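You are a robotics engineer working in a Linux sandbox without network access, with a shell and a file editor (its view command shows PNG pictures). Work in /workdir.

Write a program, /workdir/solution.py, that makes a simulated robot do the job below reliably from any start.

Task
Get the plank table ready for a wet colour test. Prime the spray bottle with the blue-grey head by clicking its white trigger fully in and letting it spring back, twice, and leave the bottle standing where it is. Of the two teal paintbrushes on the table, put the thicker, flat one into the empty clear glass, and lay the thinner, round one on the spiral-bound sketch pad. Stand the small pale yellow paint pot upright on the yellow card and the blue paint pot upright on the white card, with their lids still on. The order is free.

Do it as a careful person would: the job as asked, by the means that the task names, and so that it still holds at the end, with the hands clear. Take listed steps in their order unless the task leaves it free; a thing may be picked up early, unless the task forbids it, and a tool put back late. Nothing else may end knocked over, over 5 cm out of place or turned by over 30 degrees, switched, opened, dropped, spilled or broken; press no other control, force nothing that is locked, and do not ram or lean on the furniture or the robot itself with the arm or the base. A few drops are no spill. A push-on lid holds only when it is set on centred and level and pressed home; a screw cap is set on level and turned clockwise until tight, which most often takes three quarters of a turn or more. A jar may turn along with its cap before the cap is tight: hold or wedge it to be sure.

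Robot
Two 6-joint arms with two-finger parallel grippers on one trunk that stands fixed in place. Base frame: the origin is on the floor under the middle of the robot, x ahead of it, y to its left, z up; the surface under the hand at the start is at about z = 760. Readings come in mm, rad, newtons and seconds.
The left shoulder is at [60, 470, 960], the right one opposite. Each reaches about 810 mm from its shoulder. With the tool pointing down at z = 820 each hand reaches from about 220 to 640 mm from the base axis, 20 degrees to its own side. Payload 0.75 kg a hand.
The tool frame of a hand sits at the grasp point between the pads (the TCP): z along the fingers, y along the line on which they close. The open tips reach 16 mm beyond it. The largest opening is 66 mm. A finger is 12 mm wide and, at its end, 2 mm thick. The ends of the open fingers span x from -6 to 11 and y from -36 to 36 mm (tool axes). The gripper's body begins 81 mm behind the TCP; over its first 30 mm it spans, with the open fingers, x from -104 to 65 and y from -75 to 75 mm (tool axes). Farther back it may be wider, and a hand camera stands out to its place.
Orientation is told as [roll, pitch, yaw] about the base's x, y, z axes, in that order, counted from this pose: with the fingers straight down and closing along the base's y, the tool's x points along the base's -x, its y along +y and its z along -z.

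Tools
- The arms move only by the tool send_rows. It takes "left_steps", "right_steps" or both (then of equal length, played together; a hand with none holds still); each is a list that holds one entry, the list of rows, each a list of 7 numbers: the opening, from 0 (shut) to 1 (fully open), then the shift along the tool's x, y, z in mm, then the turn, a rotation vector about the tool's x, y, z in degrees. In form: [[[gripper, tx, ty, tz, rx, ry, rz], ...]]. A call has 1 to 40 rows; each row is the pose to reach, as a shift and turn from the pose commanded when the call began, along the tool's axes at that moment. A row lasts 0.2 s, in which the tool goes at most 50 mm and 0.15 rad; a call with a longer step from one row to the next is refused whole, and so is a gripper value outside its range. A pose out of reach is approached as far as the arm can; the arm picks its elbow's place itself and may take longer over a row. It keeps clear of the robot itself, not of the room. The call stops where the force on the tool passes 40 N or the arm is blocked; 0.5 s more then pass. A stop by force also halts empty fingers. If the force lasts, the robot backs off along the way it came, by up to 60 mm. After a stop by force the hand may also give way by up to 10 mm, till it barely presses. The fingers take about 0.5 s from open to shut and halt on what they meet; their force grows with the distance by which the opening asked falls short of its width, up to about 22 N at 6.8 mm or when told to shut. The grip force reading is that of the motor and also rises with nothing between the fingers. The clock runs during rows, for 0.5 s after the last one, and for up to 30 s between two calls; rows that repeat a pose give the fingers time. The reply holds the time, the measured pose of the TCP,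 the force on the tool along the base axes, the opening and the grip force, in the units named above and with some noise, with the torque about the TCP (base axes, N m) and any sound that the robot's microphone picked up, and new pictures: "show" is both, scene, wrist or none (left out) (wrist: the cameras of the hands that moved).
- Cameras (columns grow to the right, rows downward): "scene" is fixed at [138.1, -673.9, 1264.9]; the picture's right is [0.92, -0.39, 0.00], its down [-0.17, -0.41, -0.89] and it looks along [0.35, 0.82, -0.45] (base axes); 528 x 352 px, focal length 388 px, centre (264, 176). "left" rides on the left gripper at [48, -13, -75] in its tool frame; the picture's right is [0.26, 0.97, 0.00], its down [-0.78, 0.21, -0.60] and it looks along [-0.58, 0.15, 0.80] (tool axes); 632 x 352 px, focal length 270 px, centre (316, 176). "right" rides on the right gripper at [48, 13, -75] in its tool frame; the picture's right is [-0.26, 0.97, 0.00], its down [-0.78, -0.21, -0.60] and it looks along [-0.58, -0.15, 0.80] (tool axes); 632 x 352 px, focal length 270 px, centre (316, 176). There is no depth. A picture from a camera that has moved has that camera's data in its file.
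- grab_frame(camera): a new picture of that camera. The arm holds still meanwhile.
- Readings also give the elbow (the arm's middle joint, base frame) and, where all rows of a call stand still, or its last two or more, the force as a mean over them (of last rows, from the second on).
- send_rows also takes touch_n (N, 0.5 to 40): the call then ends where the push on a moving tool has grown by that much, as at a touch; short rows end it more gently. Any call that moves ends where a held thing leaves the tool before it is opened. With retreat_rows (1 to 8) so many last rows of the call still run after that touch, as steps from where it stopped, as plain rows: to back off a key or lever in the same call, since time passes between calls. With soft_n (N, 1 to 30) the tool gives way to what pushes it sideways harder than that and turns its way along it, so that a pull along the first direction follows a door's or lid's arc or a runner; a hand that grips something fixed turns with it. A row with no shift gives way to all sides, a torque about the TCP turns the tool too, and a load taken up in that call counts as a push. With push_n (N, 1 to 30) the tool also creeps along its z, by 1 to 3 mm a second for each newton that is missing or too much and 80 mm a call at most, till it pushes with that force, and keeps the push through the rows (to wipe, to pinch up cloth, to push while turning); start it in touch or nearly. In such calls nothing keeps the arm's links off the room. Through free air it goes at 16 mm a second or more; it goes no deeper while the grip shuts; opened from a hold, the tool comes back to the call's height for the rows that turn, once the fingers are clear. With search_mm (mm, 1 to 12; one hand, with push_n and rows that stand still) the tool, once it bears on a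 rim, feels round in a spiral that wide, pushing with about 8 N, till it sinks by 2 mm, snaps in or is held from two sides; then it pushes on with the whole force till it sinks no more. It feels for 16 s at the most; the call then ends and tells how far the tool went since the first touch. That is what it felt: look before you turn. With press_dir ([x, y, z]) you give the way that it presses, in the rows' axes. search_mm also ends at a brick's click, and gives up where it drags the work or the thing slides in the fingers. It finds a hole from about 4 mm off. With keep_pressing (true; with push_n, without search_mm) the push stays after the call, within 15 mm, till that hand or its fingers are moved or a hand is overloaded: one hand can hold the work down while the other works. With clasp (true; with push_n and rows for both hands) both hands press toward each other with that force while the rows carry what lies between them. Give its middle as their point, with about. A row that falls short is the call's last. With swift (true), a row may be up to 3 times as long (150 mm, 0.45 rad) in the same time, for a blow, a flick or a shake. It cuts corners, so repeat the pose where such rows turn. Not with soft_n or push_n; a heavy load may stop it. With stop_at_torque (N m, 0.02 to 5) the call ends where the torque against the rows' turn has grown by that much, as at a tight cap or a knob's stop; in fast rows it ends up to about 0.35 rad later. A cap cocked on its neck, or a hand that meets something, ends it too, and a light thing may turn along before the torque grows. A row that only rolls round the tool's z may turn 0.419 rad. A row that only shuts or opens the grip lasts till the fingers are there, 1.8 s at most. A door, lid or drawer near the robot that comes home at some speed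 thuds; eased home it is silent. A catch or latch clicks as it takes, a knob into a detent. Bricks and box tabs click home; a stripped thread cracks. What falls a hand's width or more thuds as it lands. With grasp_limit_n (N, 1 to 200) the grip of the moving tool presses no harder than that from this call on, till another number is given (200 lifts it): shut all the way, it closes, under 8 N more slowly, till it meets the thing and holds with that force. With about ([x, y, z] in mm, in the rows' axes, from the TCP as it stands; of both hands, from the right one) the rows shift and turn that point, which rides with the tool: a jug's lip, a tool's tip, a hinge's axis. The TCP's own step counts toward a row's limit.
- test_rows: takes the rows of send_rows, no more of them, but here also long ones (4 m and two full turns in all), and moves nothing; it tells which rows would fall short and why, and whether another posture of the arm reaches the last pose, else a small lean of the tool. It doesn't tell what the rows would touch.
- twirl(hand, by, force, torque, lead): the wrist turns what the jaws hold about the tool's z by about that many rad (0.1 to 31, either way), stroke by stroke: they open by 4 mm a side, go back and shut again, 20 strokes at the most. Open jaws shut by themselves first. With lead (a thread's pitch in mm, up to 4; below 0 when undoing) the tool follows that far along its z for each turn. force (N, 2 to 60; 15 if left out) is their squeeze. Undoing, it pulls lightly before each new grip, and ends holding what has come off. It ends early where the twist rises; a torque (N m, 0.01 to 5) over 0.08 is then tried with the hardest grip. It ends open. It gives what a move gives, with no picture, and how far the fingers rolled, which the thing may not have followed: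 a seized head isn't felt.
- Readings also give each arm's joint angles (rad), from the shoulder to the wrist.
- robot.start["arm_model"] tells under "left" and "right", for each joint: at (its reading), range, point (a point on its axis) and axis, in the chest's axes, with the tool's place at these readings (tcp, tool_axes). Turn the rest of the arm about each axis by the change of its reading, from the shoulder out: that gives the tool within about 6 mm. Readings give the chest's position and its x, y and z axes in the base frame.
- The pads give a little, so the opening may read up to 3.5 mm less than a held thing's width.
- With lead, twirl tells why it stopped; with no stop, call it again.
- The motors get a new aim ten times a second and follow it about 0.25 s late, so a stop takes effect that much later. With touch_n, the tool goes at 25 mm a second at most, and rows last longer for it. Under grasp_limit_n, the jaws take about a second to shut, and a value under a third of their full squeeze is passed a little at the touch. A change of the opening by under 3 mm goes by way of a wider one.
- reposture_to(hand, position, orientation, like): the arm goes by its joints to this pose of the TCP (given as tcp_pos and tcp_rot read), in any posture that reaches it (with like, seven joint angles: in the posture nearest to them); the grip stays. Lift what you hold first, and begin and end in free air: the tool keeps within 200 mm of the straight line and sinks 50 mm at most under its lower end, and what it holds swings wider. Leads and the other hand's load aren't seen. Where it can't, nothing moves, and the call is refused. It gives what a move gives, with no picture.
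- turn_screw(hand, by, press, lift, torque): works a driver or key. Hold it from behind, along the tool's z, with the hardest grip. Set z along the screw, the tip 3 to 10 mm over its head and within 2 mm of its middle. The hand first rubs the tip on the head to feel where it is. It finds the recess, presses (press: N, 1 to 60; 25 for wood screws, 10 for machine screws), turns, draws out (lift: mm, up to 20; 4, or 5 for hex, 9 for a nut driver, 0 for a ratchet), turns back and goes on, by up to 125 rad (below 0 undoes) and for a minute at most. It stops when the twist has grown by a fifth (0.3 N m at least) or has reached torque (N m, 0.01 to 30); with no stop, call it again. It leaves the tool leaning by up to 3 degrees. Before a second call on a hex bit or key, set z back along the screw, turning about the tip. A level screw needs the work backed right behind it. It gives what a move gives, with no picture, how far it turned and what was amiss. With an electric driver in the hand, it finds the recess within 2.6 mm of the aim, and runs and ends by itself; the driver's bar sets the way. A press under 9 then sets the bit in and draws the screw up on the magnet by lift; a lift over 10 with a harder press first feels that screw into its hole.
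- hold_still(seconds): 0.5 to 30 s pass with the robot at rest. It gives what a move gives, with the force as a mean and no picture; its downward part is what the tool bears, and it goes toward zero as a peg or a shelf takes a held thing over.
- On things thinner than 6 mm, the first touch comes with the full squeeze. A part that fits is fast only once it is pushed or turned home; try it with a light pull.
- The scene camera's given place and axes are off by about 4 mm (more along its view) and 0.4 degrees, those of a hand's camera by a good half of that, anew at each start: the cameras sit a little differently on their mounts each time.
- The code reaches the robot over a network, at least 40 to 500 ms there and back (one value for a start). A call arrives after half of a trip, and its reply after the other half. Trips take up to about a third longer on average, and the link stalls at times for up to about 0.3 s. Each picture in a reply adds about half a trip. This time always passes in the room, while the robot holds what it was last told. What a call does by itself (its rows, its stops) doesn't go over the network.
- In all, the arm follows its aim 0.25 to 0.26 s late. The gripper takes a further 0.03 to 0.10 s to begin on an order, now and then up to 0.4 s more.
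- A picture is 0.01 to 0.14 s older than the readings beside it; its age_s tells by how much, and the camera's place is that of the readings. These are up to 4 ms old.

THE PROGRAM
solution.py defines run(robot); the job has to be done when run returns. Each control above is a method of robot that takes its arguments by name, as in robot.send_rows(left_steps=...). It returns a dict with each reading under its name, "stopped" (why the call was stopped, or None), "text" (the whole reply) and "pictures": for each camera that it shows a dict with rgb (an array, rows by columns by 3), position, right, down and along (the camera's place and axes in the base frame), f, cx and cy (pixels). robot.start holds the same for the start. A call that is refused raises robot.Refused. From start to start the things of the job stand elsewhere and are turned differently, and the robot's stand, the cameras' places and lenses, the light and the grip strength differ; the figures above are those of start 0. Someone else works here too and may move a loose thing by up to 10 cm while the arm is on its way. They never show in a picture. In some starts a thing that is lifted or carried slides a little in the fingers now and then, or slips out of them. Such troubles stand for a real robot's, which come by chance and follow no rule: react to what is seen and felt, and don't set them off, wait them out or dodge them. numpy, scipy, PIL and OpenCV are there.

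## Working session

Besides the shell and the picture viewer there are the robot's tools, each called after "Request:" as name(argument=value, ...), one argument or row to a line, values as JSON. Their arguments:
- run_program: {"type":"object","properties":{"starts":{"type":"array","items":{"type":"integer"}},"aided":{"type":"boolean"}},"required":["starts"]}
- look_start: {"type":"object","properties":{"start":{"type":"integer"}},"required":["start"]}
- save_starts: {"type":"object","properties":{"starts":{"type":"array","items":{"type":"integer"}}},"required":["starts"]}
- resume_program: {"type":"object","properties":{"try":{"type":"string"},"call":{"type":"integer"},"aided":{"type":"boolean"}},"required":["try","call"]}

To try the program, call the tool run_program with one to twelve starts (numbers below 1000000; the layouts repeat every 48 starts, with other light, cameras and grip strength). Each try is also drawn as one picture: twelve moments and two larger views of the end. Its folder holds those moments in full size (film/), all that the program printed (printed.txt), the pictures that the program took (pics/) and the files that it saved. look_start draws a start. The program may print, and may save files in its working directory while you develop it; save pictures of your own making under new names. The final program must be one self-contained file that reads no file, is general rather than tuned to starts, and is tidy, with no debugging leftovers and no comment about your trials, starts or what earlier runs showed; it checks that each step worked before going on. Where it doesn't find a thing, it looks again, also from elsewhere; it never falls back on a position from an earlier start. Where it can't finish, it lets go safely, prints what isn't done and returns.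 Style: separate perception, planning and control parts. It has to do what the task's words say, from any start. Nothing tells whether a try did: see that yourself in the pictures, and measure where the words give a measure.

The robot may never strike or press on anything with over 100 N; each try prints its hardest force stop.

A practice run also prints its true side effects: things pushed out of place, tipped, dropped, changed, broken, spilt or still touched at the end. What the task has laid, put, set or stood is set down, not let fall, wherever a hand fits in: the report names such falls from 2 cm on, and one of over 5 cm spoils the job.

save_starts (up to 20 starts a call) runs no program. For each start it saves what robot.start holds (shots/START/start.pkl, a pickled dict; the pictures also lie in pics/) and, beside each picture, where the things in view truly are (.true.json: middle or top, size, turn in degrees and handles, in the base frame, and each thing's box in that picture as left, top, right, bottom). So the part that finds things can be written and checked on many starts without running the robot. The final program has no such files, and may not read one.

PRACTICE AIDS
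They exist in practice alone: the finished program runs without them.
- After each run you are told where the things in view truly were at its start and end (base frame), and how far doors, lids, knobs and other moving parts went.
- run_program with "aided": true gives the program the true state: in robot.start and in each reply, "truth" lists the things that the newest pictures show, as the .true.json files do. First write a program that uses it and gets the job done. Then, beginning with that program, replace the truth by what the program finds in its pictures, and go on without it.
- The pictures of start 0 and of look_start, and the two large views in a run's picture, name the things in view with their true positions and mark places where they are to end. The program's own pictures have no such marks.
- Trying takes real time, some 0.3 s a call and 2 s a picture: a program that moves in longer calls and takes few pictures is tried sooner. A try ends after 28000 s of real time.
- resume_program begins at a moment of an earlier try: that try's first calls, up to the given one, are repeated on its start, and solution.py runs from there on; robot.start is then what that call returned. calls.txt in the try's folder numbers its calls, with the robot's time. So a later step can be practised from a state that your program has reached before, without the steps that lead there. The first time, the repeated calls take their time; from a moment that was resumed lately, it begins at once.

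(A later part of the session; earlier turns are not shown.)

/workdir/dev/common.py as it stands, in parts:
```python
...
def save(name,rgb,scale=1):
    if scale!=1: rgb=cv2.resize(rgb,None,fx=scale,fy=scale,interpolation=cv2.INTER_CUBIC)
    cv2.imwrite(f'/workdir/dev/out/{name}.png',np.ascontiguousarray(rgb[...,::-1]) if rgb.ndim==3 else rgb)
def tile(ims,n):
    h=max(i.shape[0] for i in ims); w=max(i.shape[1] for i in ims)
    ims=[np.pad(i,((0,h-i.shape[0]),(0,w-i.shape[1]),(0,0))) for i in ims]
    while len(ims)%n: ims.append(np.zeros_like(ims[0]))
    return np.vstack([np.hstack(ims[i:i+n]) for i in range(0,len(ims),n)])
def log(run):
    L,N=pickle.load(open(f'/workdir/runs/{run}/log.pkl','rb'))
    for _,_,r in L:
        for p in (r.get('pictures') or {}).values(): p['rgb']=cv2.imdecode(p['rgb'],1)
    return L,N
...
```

```bash
cd /workdir; cat src/p5_control.py; cat dev/common.py; cat dev/mk.sh
```

```text
# ======================================================================================
# Control
# ======================================================================================

class Setback(Exception):
    """A step did not go as planned; it may be tried again."""


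class Arm:
    """One soft arm. Its joints trail their command by an amount that depends on the way they
    last turned and on their load; that lag is measured after each move and commanded in advance
    on the next. The tables have a row for turning backward and one for turning forward."""

    USUAL_LAG = np.array([[2, 9, 13, 4, 4, 5], [-2, -14, -2, -4, -4, -5]]) / 1000
    LAG_BY_LOAD = np.array([[0, 4.4, 0, 0, 0, 0], [0, 2.4, 0, 0, 0, 0]]) / 1000
    ROW_SHIFT, ROW_TURN = 46.0, 0.135

    def __init__(self, model):
        self.hand = model.hand
        self.model = model
        self.kinematics = model.kinematics
        self.planner = Planner(model)
        self.lag = self.USUAL_LAG.copy()
        self.grip = 1.0
        self.load = NO_BALLS
        self.read_joints = self.read_pose = self.commanded = self.opening = self.way = None

    def read(self, reply):
        self.opening = reply[self.hand + "_opening"]
        self.read_pose = Pose(np.array(reply[self.hand + "_tcp_pos"], float),
                              tool_rotation(*reply[self.hand + "_tcp_rot"]))
        told = (np.array(reply[self.hand + "_joint angles"])[Kinematics.MOVING_JOINTS]
                * self.kinematics.signs)
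        fine = self.kinematics.inverse(self.read_pose)
        self.read_joints = fine if fine is not None and np.abs(fine - told).max() < 0.02 else told

    @property
    def joints(self):
        return self.read_joints + self.model.reading_error(self.read_joints)

    @property
    def pose(self):
        return self.kinematics.forward(self.joints)

    @property
    def posts(self):
        return self.planner.as_posts(self.joints, self.opening, self.load)

    def commands(self, path, speed):
        """Joint commands, one a row, that take the arm smoothly along a path of true angles."""
        places = np.array([self.kinematics.forward(q).p for q in path])
        lengths = np.maximum(norm(np.diff(places, axis=0)), 220 * norm(np.diff(path, axis=0)))
        along = np.r_[0, np.cumsum(lengths + 1e-6)]
        rows = int(along[-1] / (0.2 * speed) * 1.3) + 2
        phase = np.arange(1, rows + 1) / rows
        eased = along[-1] * (phase - 0.7 * np.sin(2 * np.pi * phase) / (2 * np.pi))
        aims = np.column_stack([np.interp(eased, along, column) for column in path.T])
        aims = aims - [self.model.reading_error(q - self.model.parameters[:6]) for q in aims]

        reached, lag = self.read_joints.copy(), self.read_joints - self.commanded
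        self.way = np.zeros(6)
        commands = []
        for row, aim in enumerate(aims):
            ahead = aims[min(row + 1, rows - 1)] - reached
            turning = np.abs(ahead) > 0.0009
            self.way[turning] = np.sign(ahead[turning])
            backward, forward = self.lag + self.LAG_BY_LOAD * self.kinematics.gravity_load(aim)
            lag = np.where(turning, np.where(ahead > 0, forward, backward), lag)
            reached = np.where(turning, aim, reached)
            commands.append(reached - lag)
        return self.within_row_limits(commands)

    def within_row_limits(self, commands):
        rows, last = [], self.commanded
        for q in commands:
            twist = self.kinematics.forward(q).minus(self.kinematics.forward(last))
            parts = int(max(norm(twist[:3]) / self.ROW_SHIFT, norm(twist[3:]) / self.ROW_TURN)) + 1
            rows += list(np.linspace(last, q, parts + 1)[1:])
            last = q
        return rows

    def rows(self, commands, grips=None):
        origin = self.kinematics.forward(self.commanded).inverse()
        steps = [origin @ self.kinematics.forward(q) for q in commands]
        return [[float(grip), *step.p.tolist(), *(turn_vector(step.R) / DEG).tolist()]
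                for grip, step in zip(grips or [self.grip] * len(steps), steps)]

    def learn_lag(self):
        lag = (self.read_joints - self.commanded
               - self.LAG_BY_LOAD * self.kinematics.gravity_load(self.read_joints))
        lag = np.clip(lag, self.USUAL_LAG - 0.02, self.USUAL_LAG + 0.02)
        self.lag = np.where(self.way == [[-1], [1]], lag, self.lag)


class Driver:
    """Moves both arms, works their grippers and takes located pictures."""

    FAST, STEADY, SLOW = 130.0, 70.0, 25.0
    ROWS_A_CALL = 20

    def __init__(self, robot, locator):
        self.robot = robot
        self.locator = locator
        self.sounds = []
        self.arms = {hand: Arm(locator.models[hand]) for hand in HANDS}
        self.read(robot.start)
        for arm in self.arms.values():
            self.command_in_place(arm)

    def other(self, arm):
        return next(other for other in self.arms.values() if other is not arm)

    def read(self, reply):
        self.reply = reply
        self.sounds += re.findall("click|pop|snap", str(reply.get("heard")))
        for arm in self.arms.values():
            arm.read(reply)

    def command_in_place(self, arm):
        """Makes the commanded pose, which no reading tells, equal to the pose as read."""
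        arm.commanded = arm.read_joints
        try:
            self.read(self.robot.reposture_to(
                hand=arm.hand, position=self.reply[arm.hand + "_tcp_pos"],
                orientation=self.reply[arm.hand + "_tcp_rot"],
                like=self.reply[arm.hand + "_joint angles"]))
        except self.robot.Refused as refusal:
            print(f"The {arm.hand} arm kept its former command: {refusal}")

    def send(self, commands, grips=None, **options):
        """Plays joint commands, a list for each arm; raises Setback if the robot stops."""
        count = max(len(rows) for rows in commands.values())
        commands = {arm: rows + rows[-1:] * (count - len(rows)) for arm, rows in commands.items()}
        for first in range(0, count, self.ROWS_A_CALL):
            part = slice(first, first + self.ROWS_A_CALL)
            steps = {arm.hand + "_steps": [arm.rows(rows[part], grips and grips[part])]
                     for arm, rows in commands.items()}
            try:
                self.read(self.robot.send_rows(show="none", **steps, **options))
            except self.robot.Refused as refusal:
                raise Setback(f"a move was refused: {refusal}") from refusal
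            for arm, rows in commands.items():
                arm.commanded = rows[part][-1]
            stopped = self.reply["stopped"]
            if stopped:
                for arm in commands:
                    self.command_in_place(arm)
                raise Setback(f"a move was stopped: {stopped}")

    def follow(self, paths, speed, rest=2, touching=False):
        """Takes each arm along its path of true joint angles."""
        commands = {arm: arm.commands(path, speed) for arm, path in paths.items()}
        self.send({arm: rows + rows[-1:] * rest for arm, rows in commands.items()})
        for arm in paths:
            dbg("  move", arm.hand, arm.pose.p, "err", arm.pose.p - arm.kinematics.forward(paths[arm][-1]).p, "open", arm.opening)
            note("move", arm.hand, paths[arm][-1] - paths[arm][0], arm.way, arm.read_joints - arm.commanded, arm.joints - paths[arm][-1], touching, len(arm.load), speed, arm.joints, arm.lag.copy())
            if not touching:
                arm.learn_lag()

    def straight(self, arm, *poses, speed=STEADY, **options):
        path = arm.planner.line(arm.joints, *poses)
        if path is None:
            raise Setback(f"the {arm.hand} arm cannot reach along the planned line")
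        self.follow({arm: path}, speed, **options)

    def settle(self, arm, pose, tolerance):
        """Corrects the tool's place till it is within the tolerances along its own axes."""
        for _ in range(5):
            if np.all(np.abs(pose.to_local(arm.pose.p)) < tolerance):
                break
            self.straight(arm, pose, speed=self.SLOW, rest=3)

    def set_opening(self, arm, opening, rows=4, squeeze=FULL_SQUEEZE):
        """Takes the fingers to an opening, evenly over so many rows."""
        goal = min(opening / FULL_OPENING, 1.0)
        grips = np.linspace(min(arm.opening / FULL_OPENING, 1.0), goal, rows + 1)[1:].tolist()
        arm.grip = goal
        self.send({arm: [arm.commanded] * (rows + 1)}, grips + [goal], grasp_limit_n=squeeze)

    def take_picture(self, arm):
        data = self.robot.grab_frame(camera=arm.hand)["pictures"][arm.hand]
        other = self.other(arm)
        centres, radii = other.planner.balls(other.joints, other.opening, NO_BALLS)
        in_the_way = np.vstack([arm.load, np.column_stack([arm.pose.to_local(centres), radii])])
        note("shot", arm.hand, arm.opening, in_the_way, arm.read_joints)
        return HandPicture(data, arm.model, arm.read_joints,
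                           arm.model.free_pixels(arm.opening, in_the_way))

    def look(self, arm):
        picture = self.take_picture(arm)
        matched = self.locator.add(picture)
        dbg("  look", arm.hand, matched, picture.pose.minus(arm.model.camera(picture.joints)) * [1, 1, 1, 57, 57, 57])
        return picture
import pickle, json, numpy as np, cv2
def load(s):
    d=pickle.load(open(f'/workdir/shots/{s}/start.pkl','rb'))
    return d
def truth(s):
    out=[];seen=set()
    for c in ('scene','right','left'):
        for t in json.load(open(f'/workdir/shots/{s}/pics/000_{c}.true.json'))['things']:
            k=(t['name'],tuple(t['centre']))
            if k not in seen:
                seen.add(k); out.append(t)
    return out
def save(name,rgb,scale=1):
    if scale!=1: rgb=cv2.resize(rgb,None,fx=scale,fy=scale,interpolation=cv2.INTER_CUBIC)
    cv2.imwrite(f'/workdir/dev/out/{name}.png',np.ascontiguousarray(rgb[...,::-1]) if rgb.ndim==3 else rgb)
def tile(ims,n):
    h=max(i.shape[0] for i in ims); w=max(i.shape[1] for i in ims)
    ims=[np.pad(i,((0,h-i.shape[0]),(0,w-i.shape[1]),(0,0))) for i in ims]
    while len(ims)%n: ims.append(np.zeros_like(ims[0]))
    return np.vstack([np.hstack(ims[i:i+n]) for i in range(0,len(ims),n)])
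def log(run):
    L,N=pickle.load(open(f'/workdir/runs/{run}/log.pkl','rb'))
    for _,_,r in L:
        for p in (r.get('pictures') or {}).values(): p['rgb']=cv2.imdecode(p['rgb'],1)
    return L,N
SURV=[0,1,3,5,6,8,9,10,13,14,19,25]
np.set_printoptions(precision=1,suppress=True,linewidth=200)
def replay(run,upto=None):
    """Locator rebuilt from a run's log; pictures get .call and .truth"""
    import lib
    L,N=log(run); loc=lib.Locator(L[0][2]); P=[]; last=L[0][2]
    for i,(n,kw,r) in enumerate(L[:upto]):
        if 'left_opening' in r: last=r
        if n=='grab_frame' and kw['camera']!='scene':
            h=kw['camera']; p=lib.HandPicture(r['pictures'][h],loc.models[h],last[h+"_opening"],lib.NO_BALLS); p.call=i; p.truth=r.get('truth'); P.append(p)
            if len(P)==12: loc.calibrate(P)
            elif len(P)>12: loc.add(p)
    return loc,L,N
def replay(run,upto=None):
    """Locator rebuilt from a run's log (cached); pictures get .call and .truth"""
    import lib,os
    L,N=log(run); f=f'/workdir/dev/out/rp_{run}.pkl'
    if os.path.exists(f): return pickle.load(open(f,'rb')),L,N
    loc=lib.Locator(L[0][2]); P=[]
    for i,_,h,op,load,q in [n for n in N if n[1]=='shot']:
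        r=L[i][2]; p=lib.HandPicture(r['pictures'][h],loc.models[h],q,loc.models[h].free_pixels(op,load)); p.call=i; p.truth=r.get('truth'); P.append(p)
        if len(P)==12: loc.calibrate(P)
        elif len(P)>12: loc.add(p)
    for p in loc.pictures: p.grain=p.has_grain=None
    pickle.dump(loc,open(f,'wb')); return loc,L,N
def shot(loc,call): return [p for p in loc.pictures if p.call==call][0]
#!/bin/bash
# builds dev/lib.py from the parts; with an argument also solution.py (dbg | final | an experiment file)
cd /workdir; cat src/p*.py > dev/lib.py
cat >> dev/lib.py <<'F'

def dbg(*a): print(*a)
def note(*a): pass
F
if [ "$1" = final ]; then cat src/p*.py | grep -v '^\s*\(dbg\|note\)(' > solution.py
elif [ "$1" = dbg ]; then cat src/p*.py dev/dbg.py > solution.py
elif [ -n "$1" ]; then cat src/p*.py dev/$1 dev/dbg.py > solution.py; fi
```

```bash
cd /workdir/dev; cat > v1.py <<'E'
from common import *
import sys
L,N=log(sys.argv[1])
ims=[]
for c in map(int,sys.argv[2:]):
    r=L[c][2]
    for h,p in r['pictures'].items():
        im=p['rgb'].copy(); cv2.putText(im,str(c),(5,20),0,0.7,(255,0,0),2); ims.append(im)
save('v',tile(ims,2))
E
python v1.py 026_start2413 27 29 38 41 45 49; ls ../runs/026_start2413/film
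```

```text
00_0s.png
01_68s.png
02_96s.png
03_144s.png
04_168s.png
05_222s.png
06_235s.png
07_284s.png
08_327s.png
09_386s.png
10_433s.png
11_492s.png
```

View /workdir/dev/out/v.png

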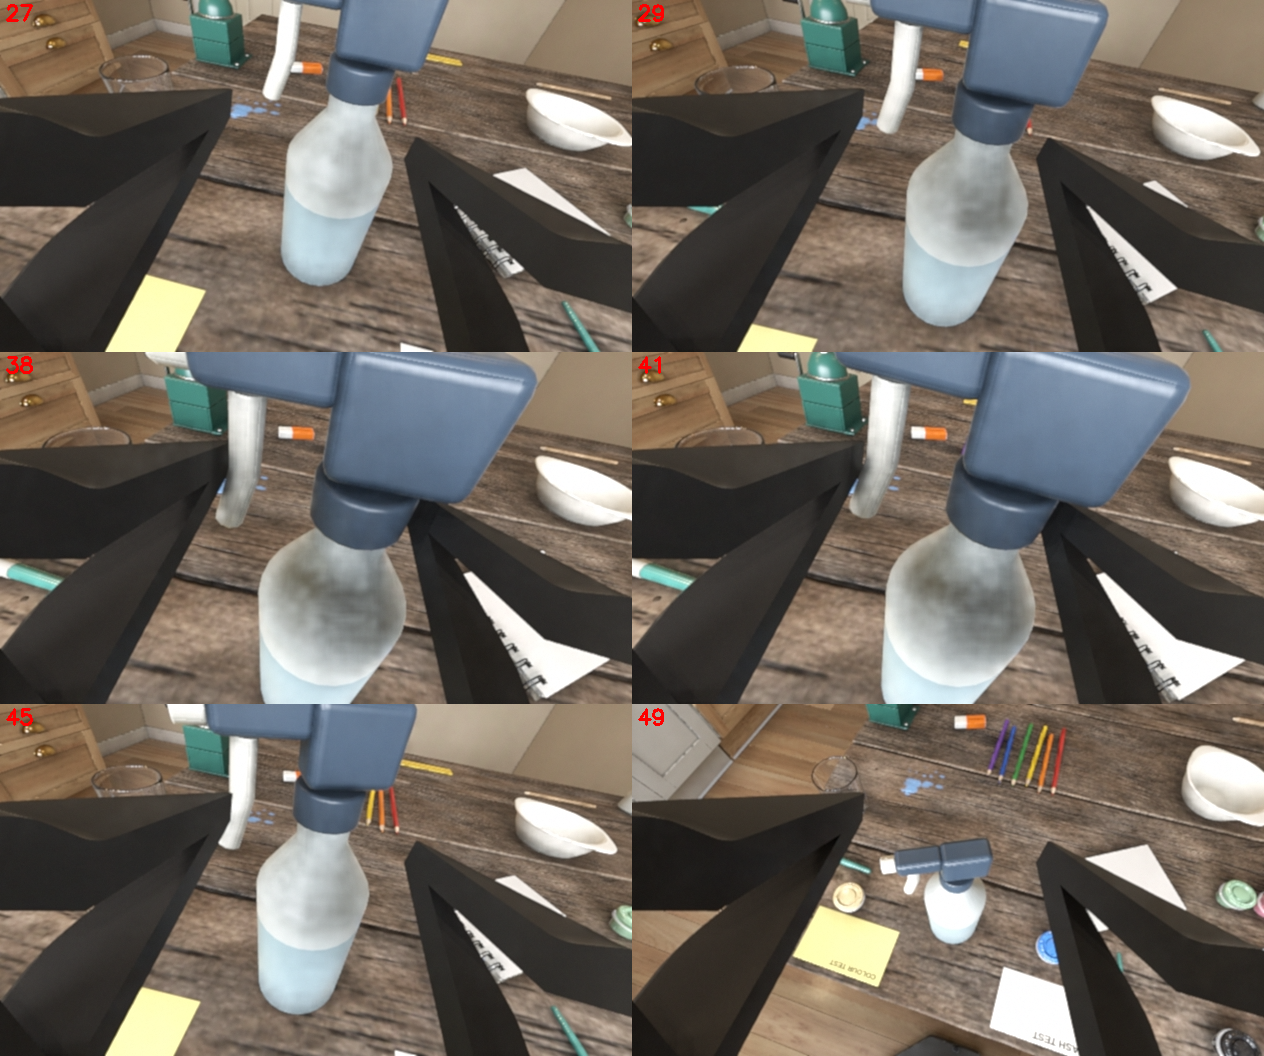

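```bash
cd /workdir/dev; grep -n "class Bottle" -A75 ../src/p3_detect.py; python - <<'E'
from common import *
L,N=log('026_start2413')
np.set_printoptions(precision=2,suppress=True,linewidth=200)
for c in range(34,46):
    n,kw,r=L[c]
    print(c,n,{k:v for k,v in kw.items() if 'steps' not in k},r.get('left_tcp_pos'),r.get('left_force'),r.get('left_opening'),r.get('left_wrist_torque'))
    if c in(42,43,44): print(np.array(kw['left_steps'][0]))
E
```

```text
402:class Bottle(Thing):
403-    """The spray bottle, nozzle along x, known by the outlines of its convex parts."""
404-
405-    HEAD = (rounded_box([-25.5, -10.5, 175], [12.5, 10.5, 208.5]),
406-            rounded_box([5, -8, 193], [47.5, 8, 209]),
407-            np.vstack([circle(15.3, 158.5), circle(15.3, 175)]))
408-    PALE_PARTS = (rod([36.3, 0, 190], [39, 0, 164.5], 5), rod([39, 0, 164.5], [44.8, 0, 148.5], 5),
409-                  rod([50, 0, 201], [53, 0, 201], 6),
410-                  np.vstack([circle(32.3, 2), circle(32.3, 117)]),
411-                  np.vstack([circle(32.3, 117), circle(11.3, 149), circle(11.3, 159)]))
412-    # Midway between the collar's back and the trigger's front.
413-    PINCH = np.array([14.8, 0.0, 162.2])
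414-    outline = np.array([[-28, 0, 175], [-28, 0, 208], [60, 0, 208], [50, 0, 145], [0, 0, 160],
415-                        [0, 0, 120], [0, 0, 60]], float)
416-    posts = np.array([[0, 0, 33, 0, 125], [0, 0, 22, 125, 145], [0, 0, 16, 145, 175],
417-                      [-14, 0, 14, 175, 209], [6, 0, 12, 175, 209], [25, 0, 11, 192, 209],
418-                      [49, 0, 11, 192, 209], [42, 0, 8, 143, 192]], float)
419-
420-    def find(self, sight):
421-        evidence = sum(blur(sight.plan(colour, TABLE_Z + z)[0], 6) for colour, z in (
422-            ("pale", 30), ("pale", 80), ("pale", 125), ("blue-grey", 170), ("blue-grey", 198)))
423-        views = list(zip(sight.pictures, sight.likeness("blue-grey"), sight.likeness("pale")))
424-        best, best_score = None, 0.0
425-        for place in peaks(evidence * sight.region, 0.5, 25)[:2]:
426-            head = flat_pose(place).to_base(self.outline)
427-            shown = sorted(views, key=lambda view: -view[0].sees(head).sum())[:3]
428-
429-            def score(place):
430-                return sum(self.overlap(view, flat_pose(place[:2], place[2])) for view in shown)
431-
432-            rough = [climb(lambda place: score(place)[0], [*place, yaw], [6.0, 6.0, 20 * DEG], 1)
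433-                     for yaw in np.arange(0, 360, 90) * DEG]
434-            place, _ = climb(lambda place: score(place)[0], max(rough, key=lambda r: r[1])[0],
435-                             [2.0, 2.0, 4 * DEG], 4)
436-            total, head_total, head_area = score(place)
437-            dbg("      bottle", place[:2], round(place[2] / DEG), round(total), round(head_total), round(head_area))
438-            if head_area > 300 and head_total > 0.4 * head_area and total > best_score:
439-                best, best_score = flat_pose(place[:2], place[2]), total
440-        return best
441-
442-    def overlap(self, view, pose):
443-        """How well the outlines cover their colours: in all, for the head, and its area."""
444-        picture, blue_grey, pale = view
445-        head, rest = (self.silhouette(picture, pose, parts)
446-                      for parts in (self.HEAD, self.PALE_PARTS))
447-        on_head = np.vdot(head, blue_grey)
448-        return np.array([on_head + 0.4 * np.vdot(np.maximum(rest - head, 0), pale), on_head,
449-                         head[picture.free].sum()])
450-
451-    @staticmethod
452-    def silhouette(picture, pose, parts):
453-        mask = np.zeros(picture.free.shape, np.uint8)
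454-        for part in parts:
455-            pixels = picture.project(pose.to_base(part))
456-            if np.abs(pixels).max() < 3000:
457-                cv2.fillConvexPoly(mask, cv2.convexHull(np.int32(16 * pixels)), 255, cv2.LINE_AA, 4)
458-        return mask * np.float32(1 / 255)
459-
460-
461-class Scene:
462-    """The things of the job, and the other paint pots, which must not be knocked."""
463-
464-    def __init__(self):
465-        self.bottle = Bottle("spray bottle")
466-        self.glass = Glass("glass")
467-        self.pad = Sheet("sketch pad", "white", 146.0, 112.0, 12.0)
468-        self.yellow_card = Sheet("yellow card", "yellow", 127.0, 76.0, 0.0)
469-        self.white_card = Sheet("white card", "white", 127.0, 76.0, 0.0)
470-        self.yellow_pot = Pot("yellow pot", "cream")
471-        self.blue_pot = Pot("blue pot", "blue")
472-        self.flat_brush = Brush("flat brush", 14.0, (8.7, 16), (63, 94), self.pad)
473-        self.round_brush = Brush("round brush", 8.0, (4, 8.7), (58, 84), self.pad)
474-        self.things = list(vars(self).values())
475-        self.other_pots = []
476-
477-    def find_all(self, sight):
34 send_rows {'show': 'none'} [475.2, 101.2, 920.6] [-8.5, 12.0, 5.7] 66.1 [-0.01, -0.16, 0.39]
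35 send_rows {'show': 'none', 'grasp_limit_n': 25} [476.0, 99.5, 919.8] [-3.7, 6.3, 3.2] 50.5 [-0.15, -0.03, -0.02]
36 send_rows {'show': 'none', 'grasp_limit_n': 200} [476.0, 99.3, 920.0] [-4.6, 6.8, 4.5] 49.2 [-0.2, -0.05, -0.07]
37 send_rows {'show': 'none', 'grasp_limit_n': 200} [476.5, 100.3, 919.9] [-4.7, 8.0, 3.5] 66.1 [0.01, -0.12, -0.02]
38 grab_frame {'camera': 'left'} None None None None
39 send_rows {'show': 'none', 'grasp_limit_n': 25} [476.6, 100.0, 919.4] [-3.6, 4.9, 3.3] 49.7 [-0.13, 0.04, 0.11]
40 send_rows {'show': 'none', 'grasp_limit_n': 200} [477.2, 100.8, 920.0] [-2.0, 7.1, 3.8] 65.6 [-0.03, 0.06, -0.2]
41 grab_frame {'camera': 'left'} None None None None
42 send_rows {'show': 'none'} [477.3, 102.7, 919.4] [6.9, -14.9, -9.4] 65.6 [0.13, -0.32, 0.22]
[[ 1.   15.48 -4.97 -0.51  0.23  0.41 -1.68]
 [ 1.   15.29 -5.51 -0.72  0.23  0.38 -1.69]
 [ 1.   15.29 -5.51 -0.72  0.23  0.38 -1.69]
 [ 1.   15.29 -5.51 -0.72  0.23  0.38 -1.69]
 [ 1.   15.29 -5.51 -0.72  0.23  0.38 -1.69]]
43 send_rows {'show': 'none'} [464.9, 101.0, 920.8] [6.6, -8.7, -7.3] 65.6 [-0.03, 0.2, -0.37]
[[  1.    -0.66  -0.37  -2.37   0.32  -0.16  -0.12]
 [  1.    -0.65  -0.34  -2.94   0.32  -0.15  -0.14]
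 [  1.    -0.62  -0.3   -3.86   0.31  -0.15  -0.15]
 [  1.    -0.59  -0.24  -5.18   0.3   -0.14  -0.16]
 [  1.    -0.54  -0.18  -6.84   0.28  -0.12  -0.17]
 [  1.    -0.49  -0.11  -8.71   0.27  -0.11  -0.18]
 [  1.    -0.44  -0.03 -10.58   0.25  -0.1   -0.19]
 [  1.    -0.39   0.05 -12.24   0.24  -0.08  -0.2 ]
 [  1.    -0.35   0.1  -13.56   0.23  -0.07  -0.21]
 [  1.    -0.33   0.13 -14.48   0.22  -0.07  -0.19]
 [  1.    -0.31   0.15 -15.05   0.21  -0.06  -0.22]
 [  1.    -0.31   0.15 -15.05   0.21  -0.06  -0.22]
 [  1.    -0.31   0.15 -15.05   0.21  -0.06  -0.22]
 [  1.    -0.31   0.15 -15.05   0.21  -0.06  -0.22]]
44 send_rows {'show': 'none'} [417.6, 91.7, 927.5] [6.1, -13.5, -9.4] 65.6 [-0.01, 0.25, -0.36]
[[  1.    -0.05   0.01  -1.11  -0.01   0.     0.01]
 [  1.    -0.07   0.04  -2.67  -0.01   0.01   0.02]
 [  1.    -0.1    0.08  -5.05  -0.02   0.02   0.03]
 [  1.    -0.14   0.12  -8.45  -0.04   0.03   0.05]
 [  1.    -0.18   0.2  -12.88  -0.06   0.05   0.07]
 [  1.    -0.23   0.28 -18.13  -0.09   0.07   0.1 ]
 [  1.    -0.28   0.35 -23.83  -0.11   0.09   0.13]
 [  1.    -0.32   0.45 -29.54  -0.14   0.12   0.16]
 [  1.    -0.35   0.54 -34.79  -0.17   0.14   0.18]
 [  1.    -0.37   0.59 -39.21  -0.19   0.16   0.2 ]
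 [  1.    -0.39   0.66 -42.61  -0.2    0.17   0.22]
 [  1.    -0.39   0.69 -44.99  -0.21   0.18   0.25]
 [  1.    -0.4    0.71 -46.54  -0.22   0.19   0.28]
 [  1.    -0.79   0.77 -47.6   -0.22   0.18   0.34]
 [  1.    -0.79   0.77 -47.6   -0.22   0.18   0.34]
 [  1.    -0.79   0.77 -47.6   -0.22   0.18   0.34]]
45 grab_frame {'camera': 'left'} None None None None
```

```bash
cd /workdir/dev; python - <<'E'
from common import *
L,N=log('026_start2413')
calls=[L[c][1]['left_steps'] for c in (42,43,44)]
open('/workdir/solution.py','w').write(f'''
import numpy as np, cv2
CALLS={calls!r}
def run(robot):
    k=0
    def snap(r):
        nonlocal k
        p=robot.grab_frame(camera="left")["pictures"]["left"]
        cv2.imwrite(f"s{{k}}.png",p["rgb"][...,::-1]); k+=1
        print(k-1,r["left_tcp_pos"],r["left_force"],r["left_opening"],r.get("heard"))
    snap(robot.send_rows(left_steps=CALLS[0],show="none"))
    r=np.array(CALLS[1][0]); 
    snap(robot.send_rows(left_steps=[r[:6].tolist()],show="none"))
    snap(robot.send_rows(left_steps=[(r[6:]-r[5]*[0,1,1,1,1,1,1]).tolist()],show="none"))
    r=np.array(CALLS[2][0]); prev=np.zeros(7)
    for a,b in ((0,3),(3,5),(5,7),(7,9),(9,16)):
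        snap(robot.send_rows(left_steps=[(r[a:b]-prev).tolist()],show="none")); prev=r[b-1]*[0,1,1,1,1,1,1]
''')
E
```

```text
(no output)
```

Request:
resume_program(
  try="026_start2413",
  call=41,
)

```text
start 2413: the program ran to its end; ended at 118 s after 16 calls; force stops 0; side effects: none; picture: runs/027_start2413/film.png
truly, at the start (base frame, mm): spray bottle trigger middle [485.0, 128.0, 928.0], turned to -0.0 degrees (shut 0.0, open 20.0); flat paintbrush middle [507.0, 339.0, 767.0], turned -94.0 degrees; mixing glass middle [609.0, 332.0, 797.0], turned -119.0 degrees; round paintbrush middle [402.0, -147.0, 764.0], turned 9.0 degrees; sketch pad middle [591.0, -119.0, 769.0], turned 32.0 degrees; paint pot middle [450.0, 250.0, 770.0], turned 90.0 degrees; painting card middle [390.0, 230.0, 760.0], turned 90.0 degrees; paint pot middle [470.0, -40.0, 770.0], turned 90.0 degrees; painting card middle [390.0, -50.0, 760.0], turned 90.0 degrees; paint pot lid middle [470.0, -40.0, 781.0], turned 90.0 degrees; water spray bottle middle [485.0, 101.0, 864.0], turned 90.0 degrees; paint pot lid middle [450.0, 250.0, 781.0], turned 90.0 degrees; paint pot lid middle [420.0, -265.0, 781.0], turned -69.0 degrees; paint pot middle [420.0, -265.0, 770.0], turned -69.0 degrees; top page middle [591.0, -121.0, 772.0], turned to -0.0 degrees (shut 0.0, open 182.0); paint pot lid middle [455.0, -330.0, 781.0], turned -136.0 degrees
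truly, at the end (base frame, mm): spray bottle trigger middle [451.0, 134.0, 928.0], turned to -0.0 degrees (shut 0.0, open 20.0); flat paintbrush middle [507.0, 339.0, 767.0], turned -94.0 degrees; mixing glass middle [609.0, 332.0, 797.0], turned -119.0 degrees; round paintbrush middle [402.0, -147.0, 764.0], turned 9.0 degrees; sketch pad middle [591.0, -119.0, 769.0], turned 32.0 degrees; paint pot middle [450.0, 250.0, 770.0], turned 90.0 degrees; painting card middle [390.0, 230.0, 760.0], turned 90.0 degrees; paint pot middle [470.0, -40.0, 770.0], turned 90.0 degrees; painting card middle [390.0, -50.0, 760.0], turned 90.0 degrees; water spray bottle middle [463.0, 110.0, 864.0], turned 115.0 degrees; paint pot lid middle [470.0, -40.0, 781.0], turned 90.0 degrees; paint pot lid middle [450.0, 250.0, 781.0], turned 90.0 degrees; ink pad middle [415.0, -545.0, 766.0], turned 94.0 degrees; paint pot lid middle [450.0, -450.0, 781.0], turned 90.0 degrees; paint pot middle [450.0, -450.0, 770.0], turned 90.0 degrees; paint pot lid middle [425.0, -390.0, 781.0], turned 157.0 degrees
truly, parts that move: spray bottle trigger turns from 0 (shut) to 20 (open) degrees: -0 at the start, -0 to 20 on the way, -0 at the end; top page turns from 0 (shut) to 182 (open) degrees: -0 at the start, -0 to -0 on the way, -0 at the end
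0 [477.8, 102.1, 919.8] [6.4, -14.2, -8.8] 66.1 None
1 [471.4, 101.6, 920.3] [9.5, -14.1, -8.7] 66.1 None
2 [465.2, 100.8, 920.9] [9.6, -13.1, -9.0] 66.1 None
3 [460.5, 100.7, 920.9] [9.6, -13.4, -8.5] 66.1 None
4 [452.7, 98.5, 922.6] [8.9, -13.6, -8.4] 66.1 None
5 [441.7, 96.0, 923.9] [8.2, -13.7, -10.2] 66.1 None
6 [430.9, 94.1, 924.7] [8.4, -14.6, -9.9] 66.1 None
7 [418.0, 91.8, 926.8] [7.6, -13.8, -10.1] 66.1 None
```

```bash
cd /workdir/dev; ./mk.sh dbg; python - <<'E'
from common import *
ims=[]
for k in range(8):
    im=cv2.imread(f'/workdir/runs/027_start2413/s{k}.png')[...,::-1].copy(); cv2.putText(im,str(k),(5,20),0,0.7,(255,0,0),2); ims.append(im[:260,0:560])
save('v',tile(ims,2))
E
```

```text
(no output)
```

View /workdir/dev/out/v.png

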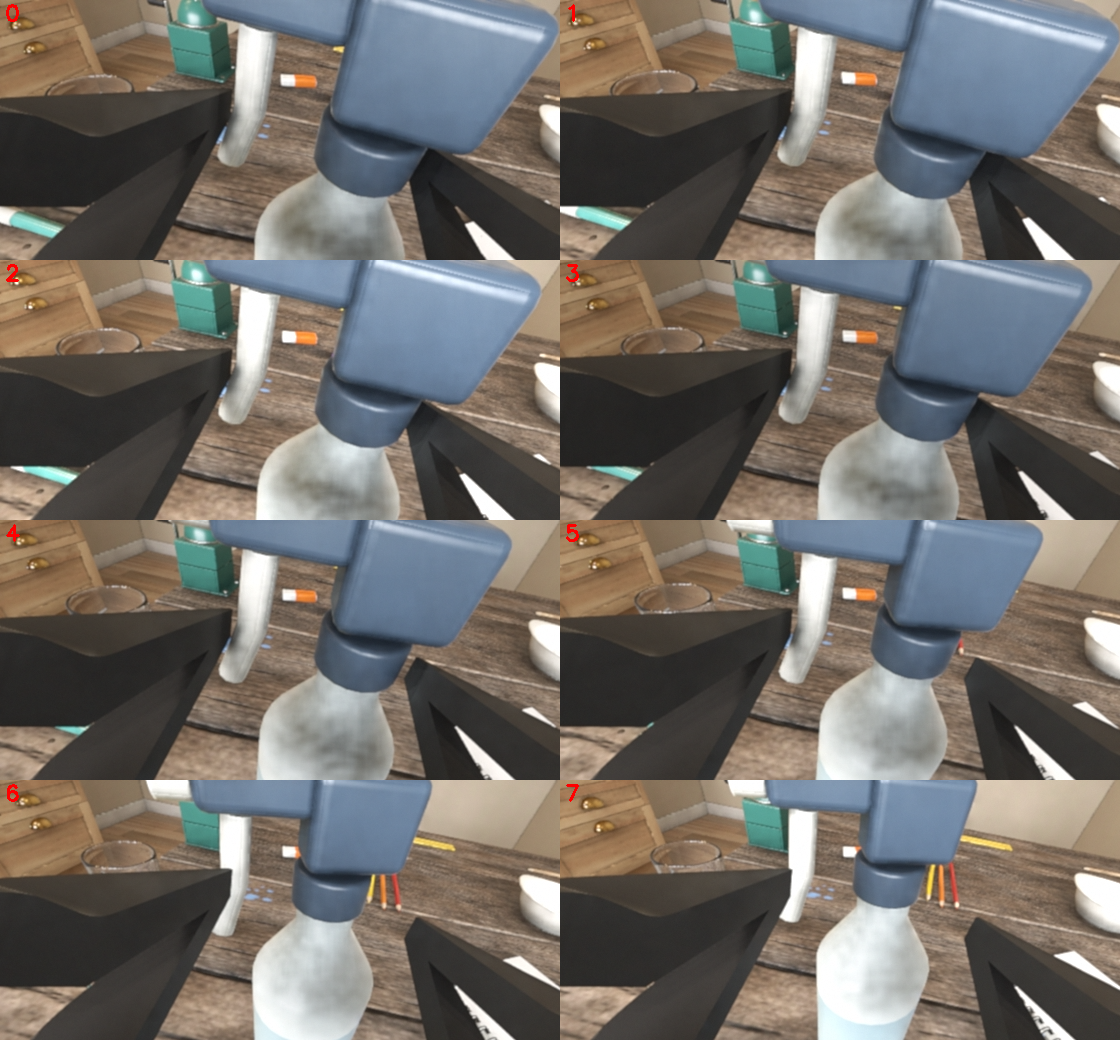

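```bash
cd /workdir; cat src/p2_locate.py
```

```text
# ======================================================================================
# Perception: where the hands truly are
# ======================================================================================

FINGER_TIP = np.array([2.0, 0.0, 16.0])
# The outline of an open finger's dark inner face near its end, in the tool frame.
FINGER_FACE = np.array([[18.4, 29.9, -16.0], [7.9, 33.3, 14.8], [-2.5, 33.4, 15.2],
                        [-11.7, 35.5, -16.0]])
# Outlines of the two fingers in the left hand's picture, open and shut.
FINGER_OUTLINES = np.array([
    [[[227, 95], [227, 121], [112, 352], [-200, 352], [-150, 110], [0, 98], [100, 97]],
     [[322, 118], [322, 142], [322, 352], [80, 352], [135, 170], [175, 148], [205, 150]]],
    [[[407, 139], [394, 159], [422, 352], [800, 352], [760, 250], [600, 220], [560, 212]],
     [[322, 118], [322, 142], [322, 352], [560, 352], [552, 245], [520, 216], [435, 188]]]],
    float)


def blur(image, sigma):
    return cv2.GaussianBlur(np.asarray(image, np.float32), (0, 0), sigma)


def grow(mask, pixels):
    """Widens a mask, or shrinks it for a negative number of pixels."""
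    disc = cv2.getStructuringElement(cv2.MORPH_ELLIPSE, (2 * abs(pixels) + 1,) * 2)
    return (cv2.dilate if pixels > 0 else cv2.erode)(mask.astype(np.uint8), disc) > 0


def sample(image, pixels):
    """The image's values at any array of pixels; zero outside."""
    flat = np.clip(pixels, -1e4, 1e4).reshape(-1, 2).astype(np.float32)
    sheet = np.vstack([flat, np.zeros((-len(flat) % 256, 2), np.float32)]).reshape(-1, 256, 2)
    values = cv2.remap(np.asarray(image, np.float32), sheet, None, cv2.INTER_LINEAR)
    return values.reshape(-1, *image.shape[2:])[:len(flat)].reshape(pixels.shape[:-1]
                                                                    + image.shape[2:])


def climb(score, start, steps, halvings=4):
    """A local maximum of score, by steps along each parameter that get ever finer."""
    best, steps = np.array(start, float), np.array(steps, float)
    best_score = score(best)
    for _ in range(halvings + 1):
        for _ in range(12):
            trials = [best + sign * step for step in np.diag(steps) if step.any()
                      for sign in (1, -1)]
            scores = [score(trial) for trial in trials]
            if max(scores) <= best_score:
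                break
            best, best_score = trials[int(np.argmax(scores))], max(scores)
        steps /= 2
    return best, best_score


class Picture:
    """A camera's picture; pose has the picture's right, down and along as its axes."""

    def __init__(self, data):
        self.rgb = np.asarray(data["rgb"])
        self.focal = data["f"]
        self.centre = np.array([data["cx"], data["cy"]]) - 0.5
        axes = np.column_stack([data["right"], data["down"], data["along"]])
        self.pose = Pose(np.array(data["position"], float), Rotation.from_matrix(axes).as_matrix())
        self.free = np.ones(self.rgb.shape[:2], bool)

    def project(self, points, pose=None):
        local = (pose or self.pose).to_local(points)
        depth = local[..., 2:]
        pixels = self.focal * local[..., :2] / np.maximum(depth, 1.0) + self.centre
        return np.where(depth > 1.0, pixels, -1e4)

    def rays(self, pixels):
        return at_height((pixels - self.centre) / self.focal, 1.0) @ self.pose.R.T

    def on_plane(self, pixels, z):
        rays = self.rays(pixels)
        return self.pose.p + rays * (z - self.pose.p[2]) / np.minimum(rays[..., 2:], -1e-3)

    def sees(self, points):
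        return sample(self.free, self.project(points)) > 0.99

    def from_above(self, image, z=TABLE_Z):
        """The image as a plan of the level plane at height z."""
        local = np.column_stack([self.pose.R[1], self.pose.R[0],
                                 self.pose.to_local(at_height(PLAN_CORNER, z))])
        lens = np.array([[self.focal, 0, self.centre[0]], [0, self.focal, self.centre[1]],
                         [0, 0, 1]])
        plan = cv2.warpPerspective(np.asarray(image, np.float32), lens @ local, PLAN_SHAPE[::-1],
                                   flags=cv2.INTER_LINEAR | cv2.WARP_INVERSE_MAP)
        plan[local[2, 0] * PLAN_COLUMNS + local[2, 1] * PLAN_ROWS + local[2, 2] < 10] = 0
        return plan


# Plans have a pixel a millimetre, with rows along x and columns along y.
PLAN_CORNER = np.array([220.0, -620.0])
PLAN_SHAPE = (700, 1200)
PLAN_ROWS, PLAN_COLUMNS = np.indices(PLAN_SHAPE, np.float32)


def plan_distance(point):
    x, y = point[:2] - PLAN_CORNER
    return cv2.magnitude(PLAN_ROWS - np.float32(x), PLAN_COLUMNS - np.float32(y))


class HandPicture(Picture):
    """A hand camera's picture, with the joint readings it was taken at."""

    def __init__(self, data, model, joints, free):
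        super().__init__(data)
        self.model, self.joints, self.free = model, joints, free
        self.pose = model.camera(joints)
        self.grain = self.grain_pose = self.has_grain = self.wood_colour = None

    def flatten_grain(self, wood):
        """Keeps a plan of the wood's grain, as the present pose has it."""
        height = self.pose.p[2] - TABLE_Z
        shade = np.log(cv2.cvtColor(self.rgb, cv2.COLOR_RGB2GRAY) + np.float32(10))
        shade = self.from_above(blur(shade, np.clip(0.4 * self.focal / height, 0.3, 1.5)))
        known = (self.from_above(wood & self.free) > 0.99) & (
            plan_distance(self.pose.p) < min(450, 2.6 * height))
        known = known.astype(np.float32)
        level = cv2.blur(shade * known, (15, 15)) / (cv2.blur(known, (15, 15)) + 1e-3)
        self.grain = ((blur(shade, 0.9) - level) * known).astype(np.float16)
        self.has_grain = cv2.blur(known, (2 * PATCH + 1,) * 2) > 0.93
        self.grain_pose = self.pose


class HandModel:
    """How a hand and its camera truly lie for given joint readings.

    The parameters are the joints' zero errors, the give of four joints under gravity, and a
    turn of the camera about the finger tips.
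    """

    SPREAD = np.array([1.5, 1.5, 2.0, 3.0, 3.0, 3.0, 0.08, 0.12, 0.5, 0.5, 0.2, 0.2, 0.2]) * DEG
    PLAY = np.array([0.1, 0.08, 0.1, 0.15, 0.15, 0.15]) * DEG

    def __init__(self, hand, start):
        self.hand = hand
        chest = Pose(np.round(start["chest position"]), np.eye(3))
        told = start["arm_model"][hand]
        self.kinematics = Kinematics(told, chest)
        joints = np.array(told["at"])[Kinematics.MOVING_JOINTS] * self.kinematics.signs
        self.lens = Picture(start["pictures"][hand])
        self.told_mount = self.kinematics.forward(joints).inverse() @ self.lens.pose
        self.mount = self.told_mount
        self.parameters = np.zeros(len(self.SPREAD))
        self.last_seen, self.last_play = joints, np.zeros(6)

    def free_pixels(self, opening, balls):
        """The part of the picture that the fingers and balls in the tool frame leave free."""
        share = opening / FULL_OPENING
        hidden = np.zeros(self.lens.free.shape, np.uint8)
        for outline in share * FINGER_OUTLINES[:, 0] + (1 - share) * FINGER_OUTLINES[:, 1]:
            cv2.fillPoly(hidden, [np.int32(outline)], 1)
        hidden = hidden if self.hand == "left" else hidden[:, ::-1].copy()
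        for *centre, radius in balls:
            pixels = self.lens.project(centre + radius * BALL, self.camera_in_tool())
            if np.abs(pixels).max() < 3000:
                cv2.fillConvexPoly(hidden, cv2.convexHull(np.int32(pixels)), 1)
        return ~grow(hidden, 9)

    def true_joints(self, joints):
        give = self.parameters[6:10] * self.kinematics.gravity_load(joints)[1:5]
        return joints + self.parameters[:6] + np.r_[0.0, give, 0.0]

    def reading_error(self, joints):
        """True less read joint angles, with the play seen in the last picture if near."""
        nearness = np.exp(-(norm(joints - self.last_seen) / 0.6) ** 2)
        return self.true_joints(joints) - joints + nearness * self.last_play

    def note_play(self, picture):
        expected, slope, covariance = self.linearised(picture.joints)
        self.last_seen = picture.joints
        self.last_play = self.PLAY ** 2 * (
            slope[:, :6].T @ np.linalg.solve(covariance, picture.pose.minus(expected)))

    def camera_in_tool(self):
        return Pose(FINGER_TIP, turn(self.parameters[10:])) @ self.mount.shifted(-FINGER_TIP)

    def camera(self, joints):
        return self.kinematics.forward(self.true_joints(joints)) @ self.camera_in_tool()

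    def linearised(self, joints):
        """The camera's pose, its slope by the parameters, and its covariance from play."""
        true = self.true_joints(joints)
        tool = self.kinematics.forward(true)
        camera = tool @ self.camera_in_tool()
        by_joints = self.kinematics.jacobian(true, camera.p)
        by_give = by_joints[:, 1:5] * self.kinematics.gravity_load(joints)[1:5]
        by_mount = np.vstack([skew(tool.to_base(FINGER_TIP) - camera.p) @ tool.R, tool.R])
        covariance = (by_joints * self.PLAY ** 2) @ by_joints.T + np.diag(
            [0.2 ** 2] * 3 + [(0.02 * DEG) ** 2] * 3)
        return camera, np.hstack([by_joints, by_give, by_mount]), covariance

    def fit_mount(self, pictures):
        """Shifts the camera on its mount till the open fingers' edges fit the pictures."""
        shade = blur(np.median([picture.rgb[..., 0] for picture in pictures], axis=0), 0.8)
        shares = np.linspace(0.1, 0.9, 14)[:, None, None]
        edge = (1 - shares) * FINGER_FACE[:-1] + shares * FINGER_FACE[1:]
        outward = np.cross(Y_AXIS, unit(np.diff(FINGER_FACE, axis=0)))
        sides = np.array([edge + 0.5 * outward, edge - 0.5 * outward])
        sides = np.stack([sides, sides * [1, -1, 1]], axis=1)
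        axes = np.array([*self.told_mount.R.T[:2], unit(FINGER_TIP - self.told_mount.p)])

        def score(shift):
            outside, inside = sample(
                shade, pictures[0].project(sides, self.told_mount.shifted(shift @ axes)))
            return np.tanh((outside - inside) / 60).mean()

        across = np.arange(-5.6, 5.7, 0.7)
        rough = max(np.array(list(product(across, across, range(-10, 11, 2)))), key=score)
        self.mount = self.told_mount.shifted(climb(score, rough, [0.3, 0.3, 1.0])[0] @ axes)


PATCH = 13


def match_grain(first, second, reach, region):
    """Pixels of two pictures that show the same spots of wood, or None."""
    spots = first.has_grain & second.has_grain & region
    edge = PATCH + reach
    spots[:edge] = spots[-edge:] = spots[:, :edge] = spots[:, -edge:] = False
    spots = np.argwhere(spots[::9, ::9]) * 9
    pairs = []
    for i, j in spots[np.linspace(0, len(spots) - 1, min(len(spots), 110)).astype(int)]:
        patch = first.grain[i - PATCH:i + PATCH + 1, j - PATCH:j + PATCH + 1]
        window = second.grain[i - edge:i + edge + 1, j - edge:j + edge + 1]
        fit = cv2.matchTemplate(np.float32(window), np.float32(patch), cv2.TM_CCOEFF_NORMED)
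        a, b = np.unravel_index(fit.argmax(), fit.shape)
        if fit[a, b] < 0.72 or min(a, b) == 0 or max(a, b) == 2 * reach:
            continue
        w = fit[a - 1:a + 2, b - 1:b + 2].astype(float)
        mixed = (w[0, 2] + w[2, 0] - w[0, 0] - w[2, 2]) / 4
        curvature = np.array([[2 * w[1, 1] - w[0, 1] - w[2, 1], mixed],
                              [mixed, 2 * w[1, 1] - w[1, 0] - w[1, 2]]])
        if np.linalg.eigvalsh(curvature)[0] > 0.008:
            fine = np.linalg.solve(curvature, [w[2, 1] - w[0, 1], w[1, 2] - w[1, 0]]) / 2
            pairs.append([[i, j], [i + a - reach + fine[0], j + b - reach + fine[1]]])
    if len(pairs) < 8:
        return None
    pairs = np.array(pairs) + PLAN_CORNER
    _, agree = cv2.estimateAffine2D(pairs[:, 0].copy(), pairs[:, 1].copy(),
                                    ransacReprojThreshold=0.8 + 0.08 * reach)
    if agree is None or agree.sum() < 8:
        return None
    pairs = at_height(pairs[agree.ravel() > 0], TABLE_Z)
    return (first.project(pairs[:, 0], first.grain_pose),
            second.project(pairs[:, 1], second.grain_pose))


class Locator:
    """Finds the true pose of every hand picture and, with them, each hand's model.

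    Spots of grain that two pictures share must fall on the same spot of the table, and each
    picture must lie near where its hand's model puts it.
    """

    MATCH_NOISE = 0.5

    def __init__(self, start):
        self.models = {hand: HandModel(hand, start) for hand in HANDS}
        self.pictures = []
        self.links = {}
        self.table = np.ones(PLAN_SHAPE, bool)
        self.wood_colour = {}

    def calibrate(self, pictures):
        """Begins with overlapping pictures from high above, taken with open fingers."""
        self.pictures = list(pictures)
        for hand, model in self.models.items():
            own = [picture for picture in pictures if picture.model is model]
            model.fit_mount(own)
            self.wood_colour[hand] = self.usual_colour(own)
        for reach, across in ((24, False), (10, False), (34, True), (6, True)):
            for picture in pictures:
                picture.flatten_grain(self.wood(picture))
            self.links = {}
            for first, second in product(range(len(pictures)), repeat=2):
                same_hand = pictures[first].model is pictures[second].model
                if first < second and (same_hand or across):
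                    self.link(first, second, min(reach, 8) if across and same_hand else reach)
            self.adjust(6, lenience=reach / 4)
        self.outline_table()
        for picture in pictures:
            self.measure_wood(picture)

    def add(self, picture):
        """Locates a further picture by the earlier ones; tells whether any of them matched."""
        index = len(self.pictures)
        self.pictures.append(picture)
        for reach in (12, 4):
            picture.flatten_grain(self.wood(picture))
            shown = (picture.has_grain & self.table)[::6, ::6]
            shared = [np.sum(other.has_grain[::6, ::6] & shown) for other in self.pictures[:-1]]
            linked = 0
            for other in np.argsort(shared)[::-1][:8]:
                if shared[other] > 8 and linked < 4:
                    linked += self.link(other, index, reach)
            before = picture.pose
            self.adjust(3, lenience=reach / 4)
            if norm(picture.pose.minus(before) * [1, 1, 1, 200, 200, 200]) < 1.0:
                break
        picture.model.note_play(picture)
        self.measure_wood(picture)
        return linked > 0

    @staticmethod
    def usual_colour(pictures):
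        middle = at_height(np.mgrid[420:760:6, -260:260:6].reshape(2, -1).T, TABLE_Z)
        return np.median(np.vstack([sample(p.rgb, p.project(middle[p.sees(middle)]))
                                    for p in pictures]), axis=0)

    def wood(self, picture):
        colour = np.log((blur(picture.rgb, 2) + 8) / (self.wood_colour[picture.model.hand] + 8))
        shade = colour.mean(axis=2, keepdims=True)
        return grow((norm(colour - shade) < 0.17) & (shade[..., 0] < 0.62), -2)

    def measure_wood(self, picture):
        """The colour of the nearby wood, by which the picture's other colours are judged."""
        spots = at_height(np.argwhere(self.table[::5, ::5]) * 5 + PLAN_CORNER, TABLE_Z)
        pixels = picture.project(spots[norm(spots - picture.pose.p) < 520])
        usual = self.wood_colour[picture.model.hand]
        pixels = pixels[sample(self.wood(picture) & picture.free, pixels) > 0.99]
        colours = sample(picture.rgb, pixels) if len(pixels) else np.zeros((0, 3))
        colours = colours[colours.sum(axis=1) > 0.45 * usual.sum()]
        picture.wood_colour = np.median(colours, axis=0) if len(colours) > 60 else usual

    def link(self, first, second, reach):
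        pixels = match_grain(self.pictures[first], self.pictures[second], reach, self.table)
        if pixels is not None:
            self.links[first, second] = pixels
        return pixels is not None

    def outline_table(self):
        spots = []
        for (first, second), pixels in self.links.items():
            a, b = (self.pictures[i].on_plane(p, TABLE_Z) for i, p in zip((first, second), pixels))
            spots.append(a[norm(a - b) < 0.6, :2] - PLAN_CORNER)
        spots = np.vstack(spots)
        spots = spots[KDTree(spots).query_ball_point(spots, 30, return_length=True) >= 12]
        table = np.zeros(PLAN_SHAPE, np.uint8)
        cv2.fillConvexPoly(table, cv2.convexHull(np.int32(spots[:, ::-1])), 1)
        self.table = table > 0

    def adjust(self, rounds, lenience):
        """Gauss-Newton over all poses and both models, with outliers weighed down."""
        size = len(HandModel.SPREAD)
        first_model = 6 * len(self.pictures)
        slots = {hand: first_model + size * k + np.arange(size) for k, hand in enumerate(HANDS)}
        for tolerance in np.geomspace(max(lenience, 0.5), 0.5, rounds):
            normal = np.zeros((first_model + 2 * size,) * 2)
            gradient = np.zeros(len(normal))

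            def include(slot, slope, weighted_slope, residual):
                normal[np.ix_(slot, slot)] += weighted_slope.T @ slope
                gradient[slot] += weighted_slope.T @ residual

            for hand, model in self.models.items():
                include(slots[hand], np.eye(size), np.diag(model.SPREAD ** -2), model.parameters)
            for i, picture in enumerate(self.pictures):
                expected, by_model, covariance = picture.model.linearised(picture.joints)
                slope = np.hstack([np.eye(6), -by_model])
                include(np.r_[6 * i:6 * i + 6, slots[picture.model.hand]], slope,
                        np.linalg.solve(covariance, slope), picture.pose.minus(expected))
            for (i, j), pixels in self.links.items():
                pair = self.pictures[i], self.pictures[j]
                a, b = (picture.on_plane(p, TABLE_Z) for picture, p in zip(pair, pixels))
                slope = np.hstack([self.spot_slope(pair[0], (a + b) / 2),
                                   -self.spot_slope(pair[1], (a + b) / 2)])
                weight = self.MATCH_NOISE ** -2 / (1 + (norm(a - b) / tolerance) ** 2)
                include(np.r_[6 * i:6 * i + 6, 6 * j:6 * j + 6], slope,
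                        slope * np.repeat(weight, 2)[:, None], (a - b)[:, :2].ravel())
            step = -np.linalg.solve(normal, gradient)
            for i, picture in enumerate(self.pictures):
                picture.pose = picture.pose.plus(step[6 * i:6 * i + 6])
            for hand, model in self.models.items():
                model.parameters = model.parameters + step[slots[hand]]

    @staticmethod
    def spot_slope(picture, spots):
        """How the spots seen on the table move as the picture's pose changes."""
        rays = spots - picture.pose.p
        onto_table = np.eye(3)[:2] - (rays[:, :2] / rays[:, 2:])[:, :, None] * UP
        return np.concatenate([onto_table, -onto_table @ skew(rays)], axis=2).reshape(-1, 6)
```

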